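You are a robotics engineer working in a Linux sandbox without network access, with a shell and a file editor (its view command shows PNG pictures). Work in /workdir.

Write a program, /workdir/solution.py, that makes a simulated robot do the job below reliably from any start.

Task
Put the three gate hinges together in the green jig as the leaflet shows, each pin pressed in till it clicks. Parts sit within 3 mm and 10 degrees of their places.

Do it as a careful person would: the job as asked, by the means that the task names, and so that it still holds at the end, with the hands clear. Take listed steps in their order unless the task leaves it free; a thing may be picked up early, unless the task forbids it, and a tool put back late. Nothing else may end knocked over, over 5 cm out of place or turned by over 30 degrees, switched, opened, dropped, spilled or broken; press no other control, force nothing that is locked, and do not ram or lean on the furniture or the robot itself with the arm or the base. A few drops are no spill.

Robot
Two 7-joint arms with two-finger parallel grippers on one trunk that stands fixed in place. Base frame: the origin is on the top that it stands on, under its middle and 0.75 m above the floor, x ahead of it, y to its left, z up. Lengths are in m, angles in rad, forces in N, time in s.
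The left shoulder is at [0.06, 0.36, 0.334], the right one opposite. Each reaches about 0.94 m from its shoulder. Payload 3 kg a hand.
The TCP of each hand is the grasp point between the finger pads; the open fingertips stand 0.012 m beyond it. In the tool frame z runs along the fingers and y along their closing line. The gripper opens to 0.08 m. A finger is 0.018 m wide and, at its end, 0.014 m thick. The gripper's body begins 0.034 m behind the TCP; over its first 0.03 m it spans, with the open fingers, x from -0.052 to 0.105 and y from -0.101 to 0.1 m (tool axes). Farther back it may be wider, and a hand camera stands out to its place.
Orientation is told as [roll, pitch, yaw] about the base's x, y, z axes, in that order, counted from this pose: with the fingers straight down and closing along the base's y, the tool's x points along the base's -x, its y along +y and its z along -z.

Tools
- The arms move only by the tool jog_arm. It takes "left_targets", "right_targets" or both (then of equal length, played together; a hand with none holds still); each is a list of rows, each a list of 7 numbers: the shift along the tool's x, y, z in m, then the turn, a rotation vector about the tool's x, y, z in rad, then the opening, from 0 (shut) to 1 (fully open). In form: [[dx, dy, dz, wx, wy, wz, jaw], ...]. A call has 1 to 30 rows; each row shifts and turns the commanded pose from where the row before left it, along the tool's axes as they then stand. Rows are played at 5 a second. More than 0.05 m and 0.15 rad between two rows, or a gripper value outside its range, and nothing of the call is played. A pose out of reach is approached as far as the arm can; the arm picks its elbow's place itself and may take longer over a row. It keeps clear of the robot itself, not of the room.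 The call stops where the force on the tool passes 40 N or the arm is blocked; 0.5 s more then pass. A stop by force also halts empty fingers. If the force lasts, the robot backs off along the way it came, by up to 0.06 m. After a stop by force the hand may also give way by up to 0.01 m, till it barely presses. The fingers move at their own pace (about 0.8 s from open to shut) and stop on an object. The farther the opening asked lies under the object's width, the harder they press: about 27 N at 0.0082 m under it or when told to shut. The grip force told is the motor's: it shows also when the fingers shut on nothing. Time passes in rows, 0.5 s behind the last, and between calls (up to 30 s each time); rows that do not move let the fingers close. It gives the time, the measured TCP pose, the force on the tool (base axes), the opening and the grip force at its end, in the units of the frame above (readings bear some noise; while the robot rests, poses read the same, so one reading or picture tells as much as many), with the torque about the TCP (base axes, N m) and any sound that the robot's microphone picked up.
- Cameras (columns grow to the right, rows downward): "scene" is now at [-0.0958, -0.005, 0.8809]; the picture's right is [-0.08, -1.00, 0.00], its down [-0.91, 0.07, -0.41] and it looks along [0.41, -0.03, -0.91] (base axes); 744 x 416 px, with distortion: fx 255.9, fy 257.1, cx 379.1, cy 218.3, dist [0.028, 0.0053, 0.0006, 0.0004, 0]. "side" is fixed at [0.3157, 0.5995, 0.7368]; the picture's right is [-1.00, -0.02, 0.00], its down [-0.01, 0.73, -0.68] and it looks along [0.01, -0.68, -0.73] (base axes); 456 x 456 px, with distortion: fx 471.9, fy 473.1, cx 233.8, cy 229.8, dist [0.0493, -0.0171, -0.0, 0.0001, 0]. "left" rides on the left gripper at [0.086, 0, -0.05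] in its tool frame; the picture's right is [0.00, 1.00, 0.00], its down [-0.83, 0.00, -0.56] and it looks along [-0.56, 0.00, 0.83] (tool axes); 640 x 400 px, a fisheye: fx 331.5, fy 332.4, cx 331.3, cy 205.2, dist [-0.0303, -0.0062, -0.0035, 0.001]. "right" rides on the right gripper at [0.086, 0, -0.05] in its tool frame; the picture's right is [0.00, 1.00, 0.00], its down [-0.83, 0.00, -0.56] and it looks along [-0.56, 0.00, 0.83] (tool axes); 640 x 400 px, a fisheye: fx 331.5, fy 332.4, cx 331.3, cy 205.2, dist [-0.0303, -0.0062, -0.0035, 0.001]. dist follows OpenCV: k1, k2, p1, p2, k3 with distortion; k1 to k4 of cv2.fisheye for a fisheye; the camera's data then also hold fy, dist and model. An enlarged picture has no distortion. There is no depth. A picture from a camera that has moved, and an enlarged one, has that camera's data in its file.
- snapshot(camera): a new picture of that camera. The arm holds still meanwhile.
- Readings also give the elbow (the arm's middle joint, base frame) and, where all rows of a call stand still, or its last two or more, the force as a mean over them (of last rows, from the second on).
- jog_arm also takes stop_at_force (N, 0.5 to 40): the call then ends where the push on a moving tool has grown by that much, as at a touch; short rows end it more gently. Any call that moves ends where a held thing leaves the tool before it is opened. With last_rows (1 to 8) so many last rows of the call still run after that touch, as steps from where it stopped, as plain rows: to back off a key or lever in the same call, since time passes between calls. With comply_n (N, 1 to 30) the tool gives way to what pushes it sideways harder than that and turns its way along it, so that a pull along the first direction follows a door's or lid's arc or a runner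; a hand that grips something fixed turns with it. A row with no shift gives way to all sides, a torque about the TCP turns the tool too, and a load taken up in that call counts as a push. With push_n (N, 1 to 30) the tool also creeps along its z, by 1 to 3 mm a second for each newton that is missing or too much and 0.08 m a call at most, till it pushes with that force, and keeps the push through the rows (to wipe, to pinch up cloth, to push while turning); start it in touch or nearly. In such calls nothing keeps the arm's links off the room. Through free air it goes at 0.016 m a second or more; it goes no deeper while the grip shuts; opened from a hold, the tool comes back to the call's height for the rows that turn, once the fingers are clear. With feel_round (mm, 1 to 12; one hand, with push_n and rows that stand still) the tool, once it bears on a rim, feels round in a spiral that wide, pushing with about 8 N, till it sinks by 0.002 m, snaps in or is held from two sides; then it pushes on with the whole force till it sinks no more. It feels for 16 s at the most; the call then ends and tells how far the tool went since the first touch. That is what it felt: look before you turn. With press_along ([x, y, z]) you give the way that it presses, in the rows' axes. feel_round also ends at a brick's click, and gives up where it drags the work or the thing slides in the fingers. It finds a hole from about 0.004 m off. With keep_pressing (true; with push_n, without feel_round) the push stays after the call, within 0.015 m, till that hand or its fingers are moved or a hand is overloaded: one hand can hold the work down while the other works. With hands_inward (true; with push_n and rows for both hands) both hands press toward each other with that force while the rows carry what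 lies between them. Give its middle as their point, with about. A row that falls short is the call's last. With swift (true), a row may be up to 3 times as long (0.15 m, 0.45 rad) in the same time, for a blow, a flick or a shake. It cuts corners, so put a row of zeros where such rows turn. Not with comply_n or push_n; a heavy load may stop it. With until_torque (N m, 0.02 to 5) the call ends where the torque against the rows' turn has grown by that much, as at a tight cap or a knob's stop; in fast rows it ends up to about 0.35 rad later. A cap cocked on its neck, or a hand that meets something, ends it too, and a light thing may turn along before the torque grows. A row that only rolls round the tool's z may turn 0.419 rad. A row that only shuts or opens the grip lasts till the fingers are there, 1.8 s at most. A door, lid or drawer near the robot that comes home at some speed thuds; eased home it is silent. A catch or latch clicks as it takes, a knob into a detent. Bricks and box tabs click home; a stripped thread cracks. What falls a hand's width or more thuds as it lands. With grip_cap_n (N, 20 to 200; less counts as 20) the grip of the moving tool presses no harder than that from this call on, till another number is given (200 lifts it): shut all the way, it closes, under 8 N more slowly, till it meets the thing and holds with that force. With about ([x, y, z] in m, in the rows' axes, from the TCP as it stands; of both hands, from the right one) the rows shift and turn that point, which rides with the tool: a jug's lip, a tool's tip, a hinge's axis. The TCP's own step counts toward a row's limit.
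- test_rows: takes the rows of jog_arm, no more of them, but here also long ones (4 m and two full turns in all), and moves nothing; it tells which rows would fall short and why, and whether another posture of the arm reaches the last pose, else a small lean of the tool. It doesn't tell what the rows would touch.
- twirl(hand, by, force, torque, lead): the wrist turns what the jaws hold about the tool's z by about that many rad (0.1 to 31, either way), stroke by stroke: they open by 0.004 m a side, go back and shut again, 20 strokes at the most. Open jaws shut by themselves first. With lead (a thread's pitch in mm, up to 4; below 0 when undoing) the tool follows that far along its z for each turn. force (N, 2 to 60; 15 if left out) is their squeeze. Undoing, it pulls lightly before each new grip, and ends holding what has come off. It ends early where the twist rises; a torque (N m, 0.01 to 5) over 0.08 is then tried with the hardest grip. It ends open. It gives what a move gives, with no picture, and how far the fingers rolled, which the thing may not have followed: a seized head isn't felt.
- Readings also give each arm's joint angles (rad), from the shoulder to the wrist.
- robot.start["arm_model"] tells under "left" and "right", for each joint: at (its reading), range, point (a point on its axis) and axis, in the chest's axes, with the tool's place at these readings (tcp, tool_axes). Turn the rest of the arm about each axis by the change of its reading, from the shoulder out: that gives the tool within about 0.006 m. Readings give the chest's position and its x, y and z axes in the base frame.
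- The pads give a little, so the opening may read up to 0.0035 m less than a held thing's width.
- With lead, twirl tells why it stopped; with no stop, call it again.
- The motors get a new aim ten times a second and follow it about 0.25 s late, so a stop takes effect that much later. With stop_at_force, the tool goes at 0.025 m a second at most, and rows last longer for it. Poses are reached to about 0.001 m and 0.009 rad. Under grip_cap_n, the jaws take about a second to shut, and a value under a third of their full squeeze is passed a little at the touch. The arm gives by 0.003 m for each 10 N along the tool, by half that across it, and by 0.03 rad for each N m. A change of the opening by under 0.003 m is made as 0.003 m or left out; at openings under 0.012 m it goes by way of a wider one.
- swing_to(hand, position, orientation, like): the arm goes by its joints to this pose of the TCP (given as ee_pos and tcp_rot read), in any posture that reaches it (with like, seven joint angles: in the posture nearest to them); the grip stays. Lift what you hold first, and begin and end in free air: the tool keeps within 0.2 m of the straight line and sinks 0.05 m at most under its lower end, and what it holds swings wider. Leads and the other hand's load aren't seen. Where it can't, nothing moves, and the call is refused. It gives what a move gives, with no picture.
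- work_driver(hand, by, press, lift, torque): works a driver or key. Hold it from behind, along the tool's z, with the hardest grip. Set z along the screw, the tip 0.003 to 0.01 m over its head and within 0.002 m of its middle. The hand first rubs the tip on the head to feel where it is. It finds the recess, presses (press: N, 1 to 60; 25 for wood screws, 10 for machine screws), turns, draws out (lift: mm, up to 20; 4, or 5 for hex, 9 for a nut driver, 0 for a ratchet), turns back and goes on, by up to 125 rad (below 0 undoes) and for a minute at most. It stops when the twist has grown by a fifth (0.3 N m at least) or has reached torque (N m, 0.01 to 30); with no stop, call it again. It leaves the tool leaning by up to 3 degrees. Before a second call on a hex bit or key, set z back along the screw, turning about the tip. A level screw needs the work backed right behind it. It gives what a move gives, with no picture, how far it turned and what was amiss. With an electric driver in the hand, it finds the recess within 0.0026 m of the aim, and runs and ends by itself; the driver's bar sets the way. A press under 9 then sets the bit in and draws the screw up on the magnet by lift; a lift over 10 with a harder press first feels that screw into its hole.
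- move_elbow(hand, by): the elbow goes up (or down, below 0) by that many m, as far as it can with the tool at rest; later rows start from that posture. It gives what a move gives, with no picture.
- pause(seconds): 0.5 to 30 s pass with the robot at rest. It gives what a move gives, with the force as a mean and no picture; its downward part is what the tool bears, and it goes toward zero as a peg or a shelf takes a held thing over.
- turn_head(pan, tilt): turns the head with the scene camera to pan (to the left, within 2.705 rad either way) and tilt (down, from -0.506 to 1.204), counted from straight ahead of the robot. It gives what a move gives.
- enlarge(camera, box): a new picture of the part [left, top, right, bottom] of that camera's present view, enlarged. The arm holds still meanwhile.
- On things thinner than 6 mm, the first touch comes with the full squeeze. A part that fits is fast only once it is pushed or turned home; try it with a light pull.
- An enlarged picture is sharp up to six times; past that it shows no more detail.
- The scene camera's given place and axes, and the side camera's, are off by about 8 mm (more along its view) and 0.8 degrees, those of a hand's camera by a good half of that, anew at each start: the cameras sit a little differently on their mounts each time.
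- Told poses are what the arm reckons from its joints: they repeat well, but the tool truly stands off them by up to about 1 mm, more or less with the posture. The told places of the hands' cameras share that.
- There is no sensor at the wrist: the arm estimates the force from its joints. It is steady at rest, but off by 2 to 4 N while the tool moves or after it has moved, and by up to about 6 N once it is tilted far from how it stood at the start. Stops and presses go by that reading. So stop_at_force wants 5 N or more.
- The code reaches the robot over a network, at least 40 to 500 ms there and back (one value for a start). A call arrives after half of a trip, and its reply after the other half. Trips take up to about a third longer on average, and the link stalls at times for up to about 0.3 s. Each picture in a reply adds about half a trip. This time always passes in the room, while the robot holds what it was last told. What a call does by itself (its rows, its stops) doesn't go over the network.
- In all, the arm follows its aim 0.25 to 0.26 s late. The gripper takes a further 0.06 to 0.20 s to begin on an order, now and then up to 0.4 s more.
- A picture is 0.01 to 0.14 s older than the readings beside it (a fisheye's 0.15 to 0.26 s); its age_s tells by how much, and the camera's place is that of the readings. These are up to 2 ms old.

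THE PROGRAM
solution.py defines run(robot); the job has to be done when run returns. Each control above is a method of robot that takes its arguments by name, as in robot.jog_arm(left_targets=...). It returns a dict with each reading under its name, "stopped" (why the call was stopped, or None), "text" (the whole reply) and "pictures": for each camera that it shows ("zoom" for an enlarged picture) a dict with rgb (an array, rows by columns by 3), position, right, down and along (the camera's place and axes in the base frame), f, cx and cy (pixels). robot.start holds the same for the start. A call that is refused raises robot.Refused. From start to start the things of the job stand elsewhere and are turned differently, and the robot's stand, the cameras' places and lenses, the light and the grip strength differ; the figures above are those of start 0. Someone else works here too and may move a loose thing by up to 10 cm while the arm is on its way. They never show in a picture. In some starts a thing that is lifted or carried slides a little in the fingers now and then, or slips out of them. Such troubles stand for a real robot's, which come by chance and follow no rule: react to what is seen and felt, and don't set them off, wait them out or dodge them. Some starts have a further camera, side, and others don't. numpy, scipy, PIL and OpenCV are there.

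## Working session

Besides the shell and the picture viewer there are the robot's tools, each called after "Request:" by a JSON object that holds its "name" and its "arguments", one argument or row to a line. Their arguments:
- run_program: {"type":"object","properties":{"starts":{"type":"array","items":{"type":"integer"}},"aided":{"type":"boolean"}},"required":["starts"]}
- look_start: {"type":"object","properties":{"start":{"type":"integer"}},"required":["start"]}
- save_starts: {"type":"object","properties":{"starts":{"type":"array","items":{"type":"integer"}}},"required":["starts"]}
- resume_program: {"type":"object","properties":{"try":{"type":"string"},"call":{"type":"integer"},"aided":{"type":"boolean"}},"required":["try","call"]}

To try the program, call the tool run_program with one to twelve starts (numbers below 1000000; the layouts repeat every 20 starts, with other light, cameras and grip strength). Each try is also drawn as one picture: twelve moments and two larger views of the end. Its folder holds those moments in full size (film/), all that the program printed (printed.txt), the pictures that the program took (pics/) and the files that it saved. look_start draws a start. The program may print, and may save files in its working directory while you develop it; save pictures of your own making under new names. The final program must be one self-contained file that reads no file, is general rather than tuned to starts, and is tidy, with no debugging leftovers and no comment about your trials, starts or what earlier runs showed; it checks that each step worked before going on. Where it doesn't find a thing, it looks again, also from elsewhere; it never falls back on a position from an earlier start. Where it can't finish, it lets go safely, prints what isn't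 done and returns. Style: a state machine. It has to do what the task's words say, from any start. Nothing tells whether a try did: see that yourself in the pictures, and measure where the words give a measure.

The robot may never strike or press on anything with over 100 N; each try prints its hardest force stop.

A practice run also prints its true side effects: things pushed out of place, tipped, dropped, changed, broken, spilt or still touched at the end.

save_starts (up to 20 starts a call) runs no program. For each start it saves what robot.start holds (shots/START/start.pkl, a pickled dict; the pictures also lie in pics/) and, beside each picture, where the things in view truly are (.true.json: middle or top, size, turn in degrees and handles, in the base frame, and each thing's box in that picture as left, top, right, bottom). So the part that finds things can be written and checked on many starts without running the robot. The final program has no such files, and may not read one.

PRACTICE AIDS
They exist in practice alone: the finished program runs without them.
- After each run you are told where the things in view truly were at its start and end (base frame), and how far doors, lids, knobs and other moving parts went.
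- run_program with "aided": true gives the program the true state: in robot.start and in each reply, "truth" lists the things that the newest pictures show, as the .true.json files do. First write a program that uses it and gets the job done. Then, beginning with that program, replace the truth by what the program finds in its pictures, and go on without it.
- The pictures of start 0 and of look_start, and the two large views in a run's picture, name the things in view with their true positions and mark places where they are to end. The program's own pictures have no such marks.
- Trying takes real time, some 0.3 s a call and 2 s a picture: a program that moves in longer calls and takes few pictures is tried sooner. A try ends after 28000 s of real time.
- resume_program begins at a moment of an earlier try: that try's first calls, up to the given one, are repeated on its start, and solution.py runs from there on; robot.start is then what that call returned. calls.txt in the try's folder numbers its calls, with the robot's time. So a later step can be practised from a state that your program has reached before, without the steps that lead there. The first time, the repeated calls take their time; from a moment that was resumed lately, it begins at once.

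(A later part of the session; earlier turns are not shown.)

```bash
cd /workdir && cat job1.py devlib.py harness.py dev.py truth.py
```

```text
KEEP_RGB=True; VERBOSE=True
def note(*a): print('#',*a)
def mm(d): return '[%s | %s]'%(' '.join('%.1f'%(v*1000) for v in d[:3]),' '.join('%.1f'%np.degrees(v) for v in d[3:]))
def tool_down(x, y, z, yaw, pitch=0.0):
    return pose((x, y, z), about_z(yaw) @ POINTING_DOWN @ turn((0, pitch, 0)))
LOOK_GAP = 0.022
class Job:
    def __init__(self, robot):
        self.rig, self.bench = Rig(robot), Bench()
        self.eyes, self.pilot = Eyes(self.rig), Pilot(self.rig, self.bench)
        self.truth={x['name']:x for x in robot.start['truth']}
    def learn(self):
        for n,k,r in self.rig.robot.log[-3:]:
            for x in r.get('truth',[]): self.truth[x['name']]=x
    def view_from(self, hand, tools):
        self.pilot.take_up(self.pilot.stances(hand, tools)); self.rig.call('pause',seconds=.5)
        v=self.eyes.whole(hand); self.learn(); return v
    def survey(self):
        rig,bench=self.rig,self.bench
        for h in HANDS:
            g=rig.tool(h); g[2,3]=.37; rig.jog(h,g,stride=.04)
        for h,y in (('left',.2),('right',-.22)):
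            self.view_from(h,[tool_down(.36,y,.36,0)])
            self.view_from(h,[tool_down(.36,y,.36,0,.45)])
        bench.jig=true_jig(self.truth); bench.leaflet=true_leaflet(self.truth)
        for h,ys in (('right',(-.42,-.26)),('left',(.3,.12))):
            self.pilot.travel(OTHER[h],REST_POSTURES[0]); self.calibrate(h)
            for y in ys: self.view_from(h,[tool_down(.32,y,.2,0,.6)])
        for p in bench.parts: p.frame=true_part(self.truth,p)
        bench.surveyed=True
    def calibrate(self,hand):
        bench,eyes=self.bench,self.eyes; groups=[]
        for along,yaw in ((-.045,.4),(.045,.4+2.1),(0,.4-2.1)):
            x,y,_=apply(bench.jig,(0,along,0))
            whole=self.view_from(hand,[tool_down(x,y,.14,yaw+a) for a in (-.35,0,.35)])
            f,q=locate([whole],bench.jig_shape,bench.jig,(.007,.007,.005,.008,.008,.03),grain=1.5*MM)
            views=[eyes.close(hand,apply(f,rectangle(-.035,.04,s-.02,s+.02,.02))) for s in SOCKETS[[0,2],1]]
            f,q2=locate(views,bench.jig_shape,f,(.001,.001,.002,.005,.005,.005)); note('cal',mm(difference(bench.jig,f)),q,q2)
            groups.append((views,f))
        told=eyes.told[hand]
        def gaps(p):
            return np.concatenate([difference(nudged(bench.jig,p[6:]),v[0].tool@told@nudged(np.eye(4),p[:6])@inverse(v[0].camera)@f)*(1,1,1,.1,.1,.1) for v,f in groups]+[p[8:11]*(10,1,1),p[3:6]*.01])/MM
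        r=least_squares(gaps,np.zeros(12)); note('mount',hand,mm(r.x[:6]),'jig',mm(r.x[6:]),'rest',np.abs(r.fun).max())
        eyes.mount[hand]=told@nudged(np.eye(4),r.x[:6]); bench.jig=nudged(bench.jig,r.x[6:])
    def choose(self,part):
        groups={}
        for k,(grip,cost,lean) in enumerate(part.grips()): groups.setdefault(k if part.reach else lean,(cost,[]))[1].append(grip)
        best=(np.inf,); opening=2*part.radius+.014; seat=self.bench.jig@part.seat
        for cost,grips in sorted(groups.values(),key=lambda g:g[0]):
            for hand in HANDS:
                if cost+.6>best[0]: break
                a=self.pilot.stances(hand,[part.frame@g for g in grips],.05,[part],opening)
                if not a or cost+a[0].cost+.3>best[0]: continue
                b=self.pilot.stances(hand,[seat@g for g in grips],part.mouth+LOOK_GAP-part.seat[2,3],[part]+self.bench.stack(part.size),opening)
                if b and cost+a[0].cost+b[0].cost<best[0]: best=(cost+a[0].cost+b[0].cost,a)
        return best[1]
    def see_stored(self,hand,part,spread):
        view=self.eyes.close(hand,part.corners(part.frame),.004+2*spread); screens=self.bench.screens(part.frame,[part])
        if part.kind=='pin':
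            b=Shape(); b.slab((-.03,-.03,0),(.03,.03,PIN_BLOCK_TOP)); screens.append((b,standing(*part.frame[:2,3],0)))
        tilt=.004 if part.reach else .015
        f,q=locate([view],part.shape,part.frame,(spread,spread,.7*MM,tilt,tilt,spread*15*(part.reach>0)),screens)
        note('stored',mm(difference(part.frame,f)),'q %.2f'%q); self.learn(); return f,q
    def see_held(self,hand,part,spread=1.0):
        tool=self.rig.tool(hand); frame=tool@self.held
        view=self.eyes.close(hand,part.corners(frame),.006); frame=view.tool@self.held
        f,q=locate([view],part.shape,frame,spread*np.array([1.5*MM,.4*MM,2.5*MM,.01,.04,.06*(part.reach>0)]),axes=view.tool[:3,:3])
        new=inverse(view.tool)@f; note('held',mm(difference(self.held,new)),'q %.2f'%q,'at',mm(difference(pose(axes=new[:3,:3]),new@pose((0,0,part.grip_level))))); self.held=new; return q
    def see_target(self,hand,part):
        bench=self.bench; stack=bench.stack(part.size); seat=bench.jig@part.seat
        mouth=seat@pose((0,0,part.mouth-part.seat[2,3])); r=.022
        pts=list(apply(mouth,rectangle(-r,r,-r,r,0)))+list(apply(bench.jig,rectangle(-.035,.04,SOCKETS[part.size,1]-r,SOCKETS[part.size,1]+r,.015)))
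        view=self.eyes.close(hand,pts,.002); held=(part.shape,view.tool@self.held)
        jig,q=locate([view],bench.jig_shape,bench.jig@pose((*SOCKETS[part.size],0))@pose((*-SOCKETS[part.size],0)),(.0015,.0015,.7*MM,.003,.003,.005),[held]+bench.screens(seat,[part]))
        note('jig',mm(difference(seat,jig@part.seat)),'q %.2f'%q)
        if not stack: return jig@part.seat
        base=stack[min(1,len(stack)-1)]
        screens=[held,(bench.jig_shape,jig)]+[(p.shape,jig@inverse(bench.jig)@p.frame) for p in stack if p is not base]
        f0=jig@base.seat
        f,q=locate([view],base.shape,f0,(.6*MM,.6*MM,(1.5 if base.kind=='pin' else .4)*MM,.01,.01,.02*(base.reach>0)),screens)
        note('base',base.name,mm(difference(f0,f)),'q %.2f'%q)
        top=apply(f,(0,0,base.height)); seat=jig@part.seat; seat[:2,3]=top[:2]
        return seat
    def do(self,part):
        rig,bench,pilot=self.rig,self.bench,self.pilot
        print('=====',part.name)
        for attempt in range(4):
            choices=self.choose(part); hand=choices[0].hand
            rig.set_opening(hand,2*part.radius+.014)
            st=pilot.take_up(choices); rig.call('pause',seconds=.5); grip=inverse(part.frame)@st.tool
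            f,q=self.see_stored(hand,part,.002)
            if q>.3: break
            self.eyes.whole(hand); self.learn(); f=true_part(self.truth,part); note('MOVED?',mm(difference(part.frame,f)),self.truth[SIZES[part.size]+' '+TNAME[part.kind]]); part.frame=f
        def upright(f): return standing(*apply(f,(0,0,part.grip_level))-part.grip_level*UP,yaw_of(f))
        part.frame=upright(f); goal=part.frame@grip
        rig.jog(hand,shifted(goal,.04*UP),goal,stride=.01,stop_at_force=8)
        f,q=self.see_stored(hand,part,.001); note('grip miss',mm(difference(rig.tool(hand),upright(f)@grip)))
        rig.set_opening(hand,0.0); self.held=inverse(rig.tool(hand))@f; part.frame=None
        rig.jog(hand,shifted(rig.tool(hand),.05*UP),stride=.01)
        if self.see_held(hand,part)<.25 or abs(rig.opening(hand)-2*part.radius)>.003: self.eyes.whole(hand); self.learn(); raise Trouble('lost')
        pilot.load[hand]=part.balls(self.held); seat=bench.jig@part.seat; lift=part.mouth+LOOK_GAP-part.seat[2,3]
        spins=[0] if part.reach else np.arange(18)*np.pi/9
        st=pilot.take_up(pilot.stances(hand,[seat@standing(0,0,0,s)@inverse(self.held) for s in spins],lift,bench.stack(part.size),2*part.radius+.01))
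        rig.call('pause',seconds=.5); spin=inverse(seat)@st.tool@self.held
        if self.see_held(hand,part)<.25 or abs(rig.opening(hand)-2*part.radius)>.003: self.eyes.whole(hand); self.learn(); raise Trouble('lost')
        seat=self.see_target(hand,part); goal=seat@spin@inverse(self.held); depth=part.mouth-part.seat[2,3]
        rig.jog(hand,shifted(goal,(depth+.015)*UP),shifted(goal,(depth+.006)*UP),stride=.01)
        note('above miss',mm(difference(shifted(goal,(depth+.006)*UP),rig.tool(hand))))
        end={'washer':.003,'pin':-.006}.get(part.kind,-.002)
        rig.jog(hand,shifted(goal,(depth+.003)*UP),shifted(goal,end*UP),stride=.005,stop_at_force=10)
        note('in miss',mm(difference(goal,rig.tool(hand))))
        if part.kind=='pin':
            self.eyes.close(hand,part.corners(seat))
            r=rig.play(hand,np.zeros((10,6)),push_n=28); note('pressed',mm(difference(goal,rig.tool(hand))))
        self.eyes.close(hand,part.corners(seat)); frame=rig.tool(hand)@self.held
        rig.set_opening(hand,2*part.radius+.01); pilot.load[hand]=np.zeros((0,4))
        rig.jog(hand,shifted(goal,lift*UP))
        view=self.eyes.close(hand,part.corners(seat),.01); self.learn()
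        f,q=locate([view],part.shape,seat,(MM,MM,3*MM,.015,.015,.04*(part.reach>0)),[(bench.jig_shape,bench.jig)]+bench.screens(seat,[part]))
        note('SEATED',mm(difference(seat,f)),'q %.2f'%q,self.truth[SIZES[part.size]+' '+TNAME[part.kind]])
        part.frame=bench.jig@part.seat; part.seated=True
def run(robot):
    job=Job(robot); job.survey()
    for p in job.bench.parts: job.do(p)
    for h in HANDS: job.pilot.travel(h,REST_POSTURES[0])
SIZES_=('small','medium','large')
def truth_boxes(t,skip=()):
    out=[]
    for n,x in t.items():
        if n in skip: continue
        f=standing(*x['centre'],np.radians(x['yaw'])); h=np.array(x['size'])/2
        if n=='hinge leaflet':
            g=f@pose((0,-h[1],-h[2]),turn((-np.radians(30),0,0)))
            out.append(block(g,(-.21,0,0),(.21,.05,.308)))
        elif n=='hinge pin board':
            out.append(block(f,-h,(h[0],h[1],-h[2]+.011))); out.append(block(f,(-.09,.018,-h[2]),(.09,.062,h[2])))
        else: out.append(block(f,-h,h))
    return out
def axis_of(t,n):
    x=t[n]; f=standing(*x['centre'][:2],x['foot_top_z'][0],np.radians(x['yaw']))
    if 'leaf' in n:
        s=-1 if 'lower' in n else 1
        f=f@standing(0,s*(x['size'][1]-x['size'][0])/2,0,-s*np.pi/2)
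    return f
def down(p,yaw,lean=(0,0,0)): return pose(p,turn(lean)@about_z(yaw)@POINTING_DOWN)
TNAME={'pin':'hinge pin','washer':'nylon washer','lower leaf':'lower leaf','upper leaf':'upper leaf'}
def true_part(t,p): return axis_of(t,SIZES[p.size]+' '+TNAME[p.kind])
def true_jig(t): return axis_of(t,'hinge jig')@standing(0,0,0,np.pi/2)
def true_leaflet(t):
    x=t['hinge leaflet']; return standing(*x['centre'][:2],0,np.radians(x['yaw']))@standing(0,-x['size'][1]/2,0,np.pi/2)
def true_block(t):
    P=np.array([t[s+' hinge pin']['centre'][:2] for s in SIZES]); u=np.linalg.svd(P-P.mean(0))[2][0]; return standing(*P.mean(0),0,np.arctan2(u[1],u[0]))


import pickle as _pickle, time as _time
np.set_printoptions(precision=4, suppress=True, linewidth=200)
class _Spy:
    def __init__(s, robot):
        s._r = robot; s.start = robot.start; s.Refused = robot.Refused; s.log = [('start', {}, robot.start)]; s.n = 0
    def __getattr__(s, name):
        f = getattr(s._r, name)
        def g(**k):
            t = _time.time(); s.n += 1
            try: r = f(**k)
            except s.Refused as e:
                print('  [%d] %s REFUSED %s' % (s.n, name, e), {a: np.round(b, 3).tolist() for a, b in k.items() if a in ('like', 'position')}); s.log.append((name, k, {'refused': str(e), 'pictures': {}})); raise
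            rr = dict(r); rr['pictures'] = {c: {a: (b if a != 'rgb' else cv2.imencode('.png', b)[1]) for a, b in p.items() if a != 'rgb' or KEEP_RGB} for c, p in r.get('pictures', {}).items()}
            s.log.append((name, k, rr))
            if 'left_ee_pos' in r:
                h = s.h = k.get('hand') or ('left' if 'left_targets' in k else 'right' if 'right_targets' in k else s.__dict__.get('h', 'right'))
                opts = {a: b for a, b in k.items() if 'targets' not in a and a not in ('hand', 'position', 'orientation', 'like')}
                extra = [l for l in r['text'].split('\n') if not l.startswith(('left_', 'right_', 'chest', 'head', 'time_s', 'stops so far')) and 'joints allow' not in l]
                dq = ' dq %.2f' % np.abs(np.array(k['like']) - r[h + '_joint angles']).max() if 'like' in k else ''
                if VERBOSE or extra or r['stopped']:
                    print('  [%d] %.0fs %s %s %s p%s r%s F%s w%s%s %s' % (s.n, r['time_s'], name, h[0], opts or '', r[h + '_ee_pos'], r[h + '_tcp_rot'], r[h + '_force'], r[h + '_gripper_width'], dq, ' | '.join(extra)))
            return r
        return g
_run = run
def run(robot):
    spy = _Spy(robot); t = _time.time()
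    try: _run(spy)
    finally:
        _pickle.dump(spy.log, open('log.pkl', 'wb')); print('real time %.0f s' % (_time.time() - t))
import glob,pickle,time
for f in sorted(glob.glob('/workdir/src/[a-i]_*.py')): exec(compile(open(f).read(),f,'exec'))
exec(open('/workdir/devlib.py').read())
from truth import truth,start
np.set_printoptions(precision=3,suppress=True,linewidth=200)
def load(run):
    """list of (index, hand, View) of a logged run"""
    L=pickle.load(open(f'/workdir/runs/{run}/log.pkl','rb'))
    class R: start=L[0][2]
    rig=Rig(R); told={h:inverse(rig.tool(h))@camera_pose(R.start['pictures'][h]) for h in HANDS}; out=[]
    for i,(n,k,r) in enumerate(L[1:],1):
        if 'left_ee_pos' in r: rig.reading=r
        if k.get('camera') in HANDS:
            h=k['camera']; p=dict(list(r['pictures'].values())[0]); p['rgb']=p['rgb'] if p['rgb'].ndim==3 else cv2.imdecode(p['rgb'],1); v=View(p,told[h],told[h],rig.opening(h)); v.hand=h; v.i=i; out.append(v)
    return out,told,L
def draw(view,items,screens=(),up=1):
    im=np.clip(view.image,0,255).astype(np.uint8).copy()
    if up!=1: im=cv2.resize(im,None,fx=up,fy=up,interpolation=cv2.INTER_CUBIC)
    for shape,frame in items:
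        t=Trace(view,shape,frame,screens); loc=inverse(view.camera)@frame
        gap,clear=t.offsets(loc,.2*MM); ok=clear*np.exp(-.5*(gap/max(.6,.15*MM*t.scale))**2)
        for p,o in zip(t.pixels(loc),ok): cv2.circle(im,tuple(int(v*16) for v in (p+.5)*up-.5),20,(0,255,255) if o>.4 else (255,0,0),-1,cv2.LINE_AA,4)
    return im
def sheet(ims,cols,size=480,out='/workdir/pics/z.png'):
    rows=(len(ims)+cols-1)//cols; W=np.zeros((rows*size,cols*size,3),np.uint8)
    for j,im in enumerate(ims):
        k=size/max(im.shape[:2]); im=cv2.resize(im,None,fx=k,fy=k,interpolation=cv2.INTER_AREA)[:size,:size]
        W[j//cols*size:j//cols*size+im.shape[0],j%cols*size:j%cols*size+im.shape[1]]=im
    cv2.imwrite(out,W[...,::-1])
def parts_of(hand,q,other):
    fr=link_frames(hand,q); P=ball_places(fr,BALL_LINK,BALLS); r=BALLS[:,3]; a,b=SELF_PAIRS
    d=np.linalg.norm(P[:,a]-P[:,b],axis=2)-r[a]-r[b]; k=np.unravel_index(d.argmin(),d.shape)
    out='self %.0f (%d-%d @%d)'%(d.min()*1e3,BALL_LINK[a[k[1]]],BALL_LINK[b[k[1]]],k[0])
    O=ball_places(link_frames(OTHER[hand],other),BALL_LINK,BALLS)[0]; d=np.linalg.norm(P[:,:,None]-O,axis=3)-r[:,None]-r; k=np.unravel_index(d.argmin(),d.shape)
    out+=' arms %.0f (%d-%d @%d)'%(d.min()*1e3,BALL_LINK[k[1]],BALL_LINK[k[2]],k[0])
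    for j,bx in enumerate(FIXTURES):
        g=np.array([box_gaps(P[:,BALL_LINK==l],r[BALL_LINK==l],[bx]) for l in range(9)]); k=np.unravel_index(g.argmin(),g.shape); out+=' fix%d %.0f (%d @%d)'%(j,g.min()*1e3,k[0],k[1])
    out+=' joint %.2f'%joint_room(np.atleast_2d(q)).min()+' low %.0f'%(1e3*(P[:,MOVING,2]-r[MOVING]).min())
    return out
import json,glob,pickle,numpy as np
def truth(i):
    t={}
    for f in glob.glob(f'/workdir/shots/{i}/pics/*.true.json'):
        for x in json.load(open(f))['things']: t[x['name']]=x
    return t
def start(i): return pickle.load(open(f'/workdir/shots/{i}/start.pkl','rb'))
```

```bash
cd /workdir && ls runs runs/011_start0 runs/011_start0/pics | head -80; sed -n 1,140p runs/011_start0/printed.txt | cut -c1-220
```

```text
runs:
002_start0
003_start0
004_start0
005_start0
006_start6
007_start0
008_start0
009_start0
010_start0
011_start0
012_start12
013_start7
014_start12

runs/011_start0:
calls.txt
film.png
log.pkl
printed.txt
solution.py
  [1] 2s jog_arm l  p[0.5044, 0.2794, 0.3707] r[0.0, 0.0, 0.0] F[-0.8, -1.0, 0.3] w0.08 
  [2] 3s jog_arm r  p[0.6637, -0.2065, 0.3707] r[-0.001, 0.0, -0.002] F[1.5, 0.5, -2.2] w0.08 
  [3] 4s swing_to l  p[0.3593, 0.2001, 0.3598] r[0.002, -0.002, 0.0] F[-0.3, -0.9, -0.2] w0.08 dq 0.01 
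  [4] 6s pause l {'seconds': 0.5} p[0.3598, 0.2, 0.3599] r[0.0, 0.0, 0.0] F[-0.2, -1.0, -0.2] w0.08 
  [6] 8s swing_to l  p[0.3598, 0.2, 0.3601] r[0.003, 0.445, 0.0] F[0.2, -2.4, 0.1] w0.08 dq 0.01 
  [7] 9s pause l {'seconds': 0.5} p[0.3598, 0.2001, 0.36] r[0.005, 0.447, 0.002] F[-0.1, -2.5, -0.1] w0.08 
  [9] 13s swing_to r  p[0.3597, -0.2198, 0.3598] r[-0.002, 0.0, 0.004] F[1.4, 0.5, -0.3] w0.08 dq 0.01 
  [10] 14s pause r {'seconds': 0.5} p[0.36, -0.2199, 0.3602] r[-0.002, 0.002, 0.004] F[1.5, 0.4, -0.3] w0.08 
  [12] 16s swing_to r  p[0.3603, -0.2196, 0.3603] r[-0.002, 0.45, -0.003] F[1.2, -0.5, -1.6] w0.08 dq 0.02 
  [13] 18s pause r {'seconds': 0.5} p[0.3602, -0.2197, 0.3604] r[-0.002, 0.45, -0.005] F[1.0, -0.4, -1.6] w0.08 
  [15] 20s swing_to l  p[0.4756, 0.3606, 0.5417] r[0.0, -0.038, 0.0] F[-0.3, -1.9, 1.7] w0.08 dq 0.00 
  [16] 22s swing_to r  p[0.3403, -0.05, 0.1394] r[0.0, 0.002, 0.753] F[1.7, -1.0, -0.6] w0.08 dq 0.01 
  [17] 24s pause r {'seconds': 0.5} p[0.3405, -0.0502, 0.1396] r[0.0, 0.002, 0.751] F[1.9, -0.9, -0.7] w0.08 
# cal [2.9 2.0 -5.1 | 0.0 -0.1 -0.4] 0.5609189773942045 0.7411377605448592
  [21] 29s swing_to r  p[0.2561, -0.0174, 0.1401] r[0.0, 0.0, 2.154] F[3.0, -1.3, -1.1] w0.08 dq 0.06 
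  [22] 30s pause r {'seconds': 0.5} p[0.2564, -0.0174, 0.1401] r[0.0, 0.0, 2.15] F[3.0, -1.3, -1.1] w0.08 
# cal [-0.8 2.4 -5.1 | 0.1 -0.0 -0.4] 0.5260335216398551 0.7872253879380673
  [26] 36s swing_to r  p[0.2989, -0.0338, 0.1402] r[0.002, 0.002, -2.049] F[0.2, -1.3, -0.8] w0.08 dq 0.07 
  [27] 38s pause r {'seconds': 0.5} p[0.2987, -0.0339, 0.1401] r[0.002, 0.002, -2.051] F[0.3, -1.4, -0.9] w0.08 
# cal [-0.7 -2.0 -5.0 | 0.0 -0.0 -0.4] 0.546478614678605 0.7884410067608687
# mount right [-0.3 0.8 -5.6 | 0.1 0.2 -0.2] jig [0.7 0.2 0.0 | 0.0 -0.0 -0.2] rest 0.11791648549513846
  [31] 45s swing_to r  p[0.3197, -0.42, 0.1999] r[-0.005, 0.603, -0.005] F[0.8, 0.4, -0.9] w0.08 dq 0.06 
  [32] 47s pause r {'seconds': 0.5} p[0.3199, -0.42, 0.1998] r[-0.004, 0.603, -0.003] F[1.0, 0.4, -0.9] w0.08 
  [34] 49s swing_to r  p[0.3196, -0.2596, 0.1997] r[0.002, 0.601, 0.005] F[0.0, -1.1, -0.2] w0.08 dq 0.00 
  [35] 51s pause r {'seconds': 0.5} p[0.3196, -0.2599, 0.1997] r[0.003, 0.601, 0.004] F[0.1, -0.9, -0.2] w0.08 
  [37] 54s swing_to r  p[0.4751, -0.3604, 0.542] r[0.001, -0.043, -0.004] F[-0.1, 0.7, -1.2] w0.08 dq 0.02 
  [38] 56s swing_to l  p[0.4297, 0.0403, 0.3538] r[0.0, -0.007, -0.225] F[-0.1, 0.1, 0.7] w0.08 dq 0.03 
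  [39] 58s swing_to l  p[0.3419, -0.0501, 0.1399] r[0.0, 0.004, 0.052] F[-1.3, -0.6, 1.2] w0.08 dq 0.02 
  [40] 59s pause l {'seconds': 0.5} p[0.342, -0.05, 0.1399] r[0.0, 0.004, 0.051] F[-1.3, -0.5, 1.1] w0.08 
# cal [0.2 -0.8 4.4 | -0.1 -0.0 -0.1] 0.6286790043879911 0.8074561034493615
  [44] 67s swing_to l  p[0.2575, -0.0178, 0.1404] r[0.002, 0.002, 2.499] F[0.6, -0.3, 0.0] w0.08 dq 0.02 
  [45] 68s pause l {'seconds': 0.5} p[0.2576, -0.0178, 0.1404] r[0.002, 0.002, 2.501] F[0.4, -0.4, 0.2] w0.08 
# cal [0.6 0.5 4.2 | 0.1 -0.1 -0.1] 0.5556260889288198 0.7921756810911375
  [49] 74s swing_to l  p[0.2995, -0.0341, 0.1402] r[-0.005, 0.002, -2.054] F[-0.6, -1.1, 1.3] w0.08 dq 0.02 
  [50] 76s pause l {'seconds': 0.5} p[0.2995, -0.034, 0.1401] r[-0.005, 0.002, -2.056] F[-0.6, -1.0, 1.2] w0.08 
# cal [-0.7 0.5 4.1 | 0.1 0.1 -0.1] 0.5702440820784795 0.7872202829638317
# mount left [0.2 -2.4 3.5 | -0.0 0.3 -0.2] jig [0.1 -0.0 0.0 | 0.0 -0.0 0.2] rest 0.1898078098979905
  [54] 80s swing_to l  p[0.3204, 0.3, 0.1999] r[0.0, 0.599, 0.0] F[0.6, -3.5, 0.3] w0.08 dq 0.02 
  [55] 82s pause l {'seconds': 0.5} p[0.3205, 0.3001, 0.1999] r[0.0, 0.599, 0.0] F[-0.1, -3.6, 0.2] w0.08 
  [57] 84s swing_to l  p[0.32, 0.1196, 0.1997] r[0.003, 0.599, 0.0] F[-0.7, -3.0, 0.9] w0.08 dq 0.05 
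  [58] 85s pause l {'seconds': 0.5} p[0.3203, 0.12, 0.1999] r[0.0, 0.598, 0.0] F[-0.5, -3.4, 0.7] w0.08 
===== small lower leaf
  [60] 88s jog_arm r  p[0.4754, -0.36, 0.5418] r[0.002, -0.042, -0.002] F[0.7, 0.0, -1.2] w0.035 
  [61] 90s swing_to l  p[0.4757, 0.3602, 0.5418] r[0.0, -0.042, 0.002] F[-0.3, -0.8, 0.0] w0.08 dq 0.00 
  [62] 94s swing_to r  p[0.3828, 0.0486, 0.336] r[-0.005, 0.0, 2.292] F[1.1, -1.0, -1.2] w0.035 dq 0.10 
  [63] 95s swing_to r  p[0.2087, 0.1501, 0.095] r[0.003, 0.001, -2.964] F[1.4, 0.2, 0.5] w0.035 dq 0.05 
  [64] 97s pause r {'seconds': 0.5} p[0.2089, 0.1501, 0.0953] r[0.002, 0.001, -2.967] F[0.9, 0.3, 0.0] w0.035 
# stored [-0.3 -0.6 -0.5 | 0.1 -0.0 0.3] q 0.73
  [66] 100s jog_arm r {'stop_at_force': 8} p[0.2089, 0.1488, 0.0438] r[0.002, 0.001, -2.967] F[2.0, -1.2, -0.8] w0.035 
# stored [0.0 0.2 0.4 | 0.0 -0.0 -0.1] q 0.63
# grip miss [-0.1 0.6 1.0 | 0.1 0.1 0.2]
  [68] 102s jog_arm r  p[0.209, 0.1489, 0.044] r[0.002, 0.002, -2.958] F[1.4, -0.7, -0.2] w0.021 
  [69] 104s jog_arm r  p[0.2084, 0.149, 0.0934] r[0.002, 0.0, -2.958] F[1.2, -0.5, -2.2] w0.021 
# held [-0.7 0.4 0.4 | -0.2 -0.5 -0.6] q 0.64 at [-0.5 -0.2 -0.5 | 0.0 0.0 0.0]
  [71] 108s swing_to r  p[0.2157, -0.017, 0.0835] r[0.0, 0.007, -1.686] F[0.6, 0.4, -2.8] w0.021 dq 0.08 
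  [72] 110s pause r {'seconds': 0.5} p[0.2156, -0.0169, 0.0839] r[0.0, 0.007, -1.677] F[0.2, -0.1, -2.5] w0.021 
# held [0.5 0.1 -0.2 | 0.1 0.3 -0.1] q 0.59 at [-0.2 -0.1 -0.6 | 0.0 0.0 0.0]
# jig [-0.4 0.2 0.0 | 0.0 -0.0 -0.2] q 0.70
  [75] 112s jog_arm r  p[0.214, -0.0171, 0.067] r[0.0, 0.005, -1.686] F[0.8, -1.1, -1.6] w0.021 
# above miss [-0.7 -0.1 -0.4 | 0.0 0.1 -0.0]
  [76] 115s jog_arm r {'stop_at_force': 10} p[0.2149, -0.017, 0.0449] r[0.0, 0.005, -1.686] F[-0.4, 0.5, -1.6] w0.021 stopped in row 6 (right hand): the force on the tool changed by as much as was asked; the commanded po
# in miss [0.2 0.0 -0.5 | 0.0 0.1 -0.0]
  [78] 116s jog_arm r  p[0.2149, -0.017, 0.0447] r[0.0, 0.007, -1.686] F[-0.7, 0.2, -0.1] w0.031 
  [79] 118s jog_arm r  p[0.2146, -0.0176, 0.0827] r[0.009, 0.007, -1.686] F[1.1, -0.5, -2.5] w0.031 
# SEATED [0.4 0.1 -0.5 | 0.0 0.1 0.1] q 0.60 {'name': 'small lower leaf', 'centre': [0.222, 0.003, 0.033], 'size': [0.021, 0.063, 0.042], 'yaw': -21.0, 'tilt': 0, 'foot_top_z': [0.012, 0.054]}
===== medium lower leaf
  [81] 120s jog_arm r  p[0.2145, -0.0174, 0.0832] r[0.009, 0.007, -1.686] F[0.4, -0.8, -2.4] w0.038 
  [82] 124s swing_to r  p[0.2893, 0.3295, 0.2173] r[-0.265, 0.251, -3.002] F[0.3, 0.6, -0.9] w0.038 dq 0.01 
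  [83] 125s swing_to r  p[0.2202, 0.2888, 0.1019] r[0.003, 0.002, 3.051] F[0.3, 0.2, 0.5] w0.038 dq 0.02 
  [84] 126s pause r {'seconds': 0.5} p[0.2205, 0.2891, 0.1022] r[0.003, 0.002, 3.053] F[0.4, 0.1, 0.6] w0.038 
# stored [-0.1 0.0 -0.1 | -0.0 0.0 0.3] q 0.67
  [86] 130s jog_arm r {'stop_at_force': 8} p[0.2202, 0.2895, 0.0516] r[-0.005, 0.0, 3.061] F[0.7, -0.5, 0.1] w0.038 
# stored [-0.3 -0.2 0.1 | -0.0 -0.0 0.1] q 0.62
# grip miss [0.0 -0.5 0.4 | -0.3 0.0 -0.0]
  [88] 132s jog_arm r  p[0.2202, 0.2895, 0.0518] r[-0.005, 0.002, 3.061] F[0.7, 0.1, -0.2] w0.0228 
  [89] 134s jog_arm r  p[0.2208, 0.2891, 0.1016] r[-0.007, 0.0, 3.061] F[-0.7, -1.0, -3.2] w0.0228 
# held [0.2 -0.3 -0.2 | -0.3 -0.0 -0.2] q 0.42 at [0.3 -0.1 -0.4 | 0.0 0.0 0.0]
  [91] 139s swing_to r  p[0.3023, 0.1183, 0.2006] r[0.042, 0.373, -1.832] F[0.7, 0.1, -4.7] w0.0228 dq 0.07 
  [92] 141s swing_to r  p[0.2939, -0.0481, 0.0906] r[-0.012, -0.002, -1.939] F[0.0, -0.7, -2.6] w0.0228 dq 0.05 
  [93] 142s pause r {'seconds': 0.5} p[0.294, -0.0478, 0.0907] r[-0.012, 0.0, -1.939] F[0.0, -0.6, -2.7] w0.0228 
# held [-0.1 -0.2 0.0 | 0.1 -0.2 0.1] q 0.48 at [0.3 -0.2 -0.3 | 0.0 0.0 0.0]
# jig [-0.0 0.0 0.1 | -0.0 -0.0 -0.1] q 0.73
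  [96] 145s jog_arm r  p[0.2945, -0.0486, 0.0749] r[-0.006, 0.011, -1.937] F[-0.6, 0.0, -2.5] w0.0228 
# above miss [0.1 -0.4 0.1 | 0.2 -0.3 0.1]
  [97] 147s jog_arm r {'stop_at_force': 10} p[0.2947, -0.0485, 0.0526] r[-0.014, 0.006, -1.939] F[0.2, -0.4, -1.5] w0.0228 stopped in row 6 (right hand): the force on the tool changed by as much as was asked; the command
# in miss [0.3 -0.3 -0.2 | 0.1 0.2 0.0]
  [99] 149s jog_arm r  p[0.2948, -0.0484, 0.0528] r[-0.014, 0.007, -1.939] F[0.2, -0.5, 0.0] w0.0338 
  [100] 150s jog_arm r  p[0.294, -0.0481, 0.0901] r[-0.012, 0.0, -1.939] F[0.1, -0.6, -1.0] w0.0338 
# SEATED [0.3 -0.1 -0.4 | 0.1 0.2 -0.2] q 0.68 {'name': 'medium lower leaf', 'centre': [0.303, -0.025, 0.037], 'size': [0.024, 0.073, 0.049], 'yaw': -21.0, 'tilt': 0, 'foot_top_z': [0.012, 0.061]}
===== large lower leaf
  [102] 153s jog_arm r  p[0.2939, -0.0478, 0.0908] r[-0.012, 0.0, -1.939] F[-0.1, -0.2, -0.8] w0.0408 
  [103] 154s swing_to r  p[0.2959, 0.0161, 0.1365] r[0.026, 0.059, -2.002] F[-0.3, -0.7, -1.1] w0.0408 dq 0.02 
  [104] 157s swing_to r  p[0.2149, 0.2196, 0.109] r[0.002, 0.0, 3.058] F[0.8, -1.0, 0.0] w0.0408 dq 0.01 
  [105] 158s pause r {'seconds': 0.5} p[0.2153, 0.2195, 0.1093] r[0.0, 0.0, 3.058] F[0.9, -0.9, -0.1] w0.0408 
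# stored [-0.5 -0.1 -0.4 | 0.0 0.0 0.3] q 0.60
  [107] 162s jog_arm r {'stop_at_force': 8} p[0.2147, 0.2195, 0.0586] r[0.0, 0.0, 3.058] F[0.0, -1.2, 1.1] w0.0408 
# stored [-0.3 -0.1 0.0 | 0.1 -0.0 -0.0] q 0.58
# grip miss [-0.4 -0.3 0.1 | 0.0 0.0 0.0]
  [109] 164s jog_arm r  p[0.2146, 0.2195, 0.0587] r[0.0, 0.0, 3.059] F[0.4, -0.8, 1.1] w0.0257 
  [110] 166s jog_arm r  p[0.215, 0.2192, 0.1083] r[0.0, -0.002, 3.059] F[1.0, 1.7, -5.0] w0.0257 
# held [-0.7 -0.3 0.2 | -0.2 -0.0 -0.1] q 0.60 at [-1.0 -0.2 0.3 | 0.0 0.0 0.0]
  [112] 169s swing_to r  p[0.3113, 0.1853, 0.2185] r[-0.441, 0.062, -3.126] F[0.4, 0.7, -4.4] w0.0257 dq 0.00 
  [113] 172s swing_to r  p[0.3745, -0.0781, 0.0983] r[-0.002, 0.0, -1.939] F[0.5, 0.6, -2.2] w0.0257 dq 0.01 
  [114] 173s pause r {'seconds': 0.5} p[0.3747, -0.0777, 0.0985] r[-0.003, 0.0, -1.939] F[0.3, 0.6, -2.0] w0.0257 
# held [0.2 -0.0 -0.2 | 0.0 -0.1 -0.0] q 0.54 at [-0.6 -0.2 0.1 | 0.0 0.0 0.0]
# jig [-0.3 -0.3 0.2 | -0.0 -0.0 -0.1] q 0.70
  [117] 176s jog_arm r  p[0.3733, -0.0776, 0.0822] r[-0.003, 0.0, -1.939] F[-0.6, -0.5, -2.3] w0.0257 
# above miss [-0.5 0.4 -0.1 | -0.1 0.1 -0.0]
  [118] 178s jog_arm r {'stop_at_force': 10} p[0.3737, -0.0783, 0.0596] r[-0.003, 0.0, -1.939] F[0.6, -0.4, -2.6] w0.0257 stopped in row 6 (right hand): the force on the tool changed by as much as was asked; the commande
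# in miss [-0.1 -0.3 -0.7 | -0.1 0.1 -0.0]
  [120] 180s jog_arm r  p[0.3739, -0.0782, 0.0597] r[-0.003, 0.0, -1.939] F[0.6, -0.3, 0.1] w0.0367 
  [121] 181s jog_arm r  p[0.3735, -0.0777, 0.0984] r[-0.002, 0.005, -1.937] F[1.4, -0.1, -1.2] w0.0367 
# SEATED [0.1 -0.0 -1.1 | 0.2 0.1 -0.4] q 0.54 {'name': 'large lower leaf', 'centre': [0.384, -0.052, 0.04], 'size': [0.027, 0.083, 0.056], 'yaw': -21.0, 'tilt': 0, 'foot_top_z': [0.012, 0.068]}
===== small pin
  [123] 185s jog_arm l  p[0.476, 0.3599, 0.5417] r[0.0, -0.042, 0.002] F[-1.0, -0.4, -0.4] w0.0259 
  [124] 188s swing_to r  p[0.4757, -0.1902, 0.4135] r[-0.016, 0.051, 1.915] F[-0.2, 0.8, -1.1] w0.0367 dq 0.02 
  [125] 192s swing_to r  p[0.4756, -0.3604, 0.5415] r[0.0, -0.042, 0.0] F[-0.2, 0.0, -1.2] w0.0367 dq 0.00 
  [126] 193s swing_to l  p[0.4527, 0.2764, 0.5495] r[-0.202, -0.059, -0.241] F[-0.9, -0.4, -0.3] w0.0259 dq 0.01 
  [127] 196s swing_to l  p[0.3184, -0.2899, 0.3214] r[-0.272, -0.29, -0.995] F[-0.3, -0.2, -0.1] w0.0259 dq 0.01 
  [128] 198s swing_to l  p[0.3007, -0.3766, 0.1069] r[0.004, 0.0, -1.238] F[-1.5, -0.8, 0.4] w0.0259 dq 0.02 
  [129] 199s pause l {'seconds': 0.5} p[0.3007, -0.3767, 0.1071] r[0.002, -0.002, -1.238] F[-1.7, -0.8, 0.3] w0.0259 
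# stored [0.5 0.4 -0.0 | 0.0 -0.0 0.0] q 0.83
  [131] 203s jog_arm l {'stop_at_force': 8} p[0.3021, -0.3767, 0.0564] r[0.002, -0.002, -1.238] F[-0.1, -0.5, 0.9] w0.0259 
# stored [0.2 0.0 -0.0 | 0.1 0.0 0.0] q 0.69
# grip miss [-0.4 0.1 0.5 | 0.1 0.1 -0.1]
  [133] 205s jog_arm l  p[0.3021, -0.3767, 0.0567] r[-0.007, 0.001, -1.237] F[-0.2, -0.3, 1.2] w0.0116 
  [134] 207s jog_arm l  p[0.3015, -0.3766, 0.1064] r[-0.007, 0.001, -1.237] F[-1.5, -1.7, -2.1] w0.0116 
# held [-0.1 0.1 0.4 | 0.5 -0.1 0.0] q 0.78 at [0.1 0.0 0.2 | 0.0 0.0 0.0]
  [136] swing_to REFUSED it found no way there; nothing moved {'position': [0.255, -0.338, 0.144], 'like': [1.234, 0.715, 0.077, 1.534, -0.065, 0.813, -0.081]}
  [137] 210s swing_to l  p[0.2884, -0.3667, 0.1194] r[-0.003, -0.024, -1.293] F[-0.3, -2.0, -0.4] w0.0116 dq 0.00 
  [138] swing_to REFUSED it found no way there; nothing moved {'position': [0.255, -0.338, 0.144], 'like': [1.234, 0.715, 0.077, 1.534, -0.065, 0.813, -0.081]}
  [139] 211s swing_to l  p[0.2783, -0.3595, 0.1274] r[-0.002, -0.042, -1.332] F[-1.2, -1.9, -0.1] w0.0114 dq 0.00 
  [140] swing_to REFUSED it found no way there; nothing moved {'position': [0.255, -0.338, 0.144], 'like': [1.234, 0.715, 0.077, 1.534, -0.065, 0.813, -0.081]}
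  [141] swing_to REFUSED it found no way there; nothing moved {'position': [0.273, -0.355, 0.132], 'like': [1.233, 0.816, 0.063, 1.378, -0.053, 0.896, -0.045]}
  [142] swing_to REFUSED it found no way there; nothing moved {'position': [0.277, -0.358, 0.129], 'like': [1.233, 0.841, 0.06, 1.339, -0.05, 0.917, -0.036]}
# swing_to was refused: it found no way there; nothing moved
  [143] swing_to REFUSED it found no way there; nothing moved {'position': [0.215, -0.018, 0.122], 'like': [1.231, 0.026, -0.049, 2.703, 0.002, 0.414, 0.292]}
  [144] 214s swing_to l  p[0.2691, -0.2709, 0.1356] r[0.007, -0.024, -1.195] F[-1.3, -1.3, -0.9] w0.0114 dq 0.02 
  [145] 217s swing_to l  p[0.2152, -0.0175, 0.1223] r[0.002, 0.002, -0.888] F[-1.5, -1.8, -0.4] w0.0113 dq 0.07 
  [146] 219s pause l {'seconds': 0.5} p[0.2152, -0.0175, 0.1222] r[0.002, 0.002, -0.888] F[-0.9, -1.7, -0.3] w0.0113 ls: cannot access 'runs/011_start0/pics': No such file or directory
```

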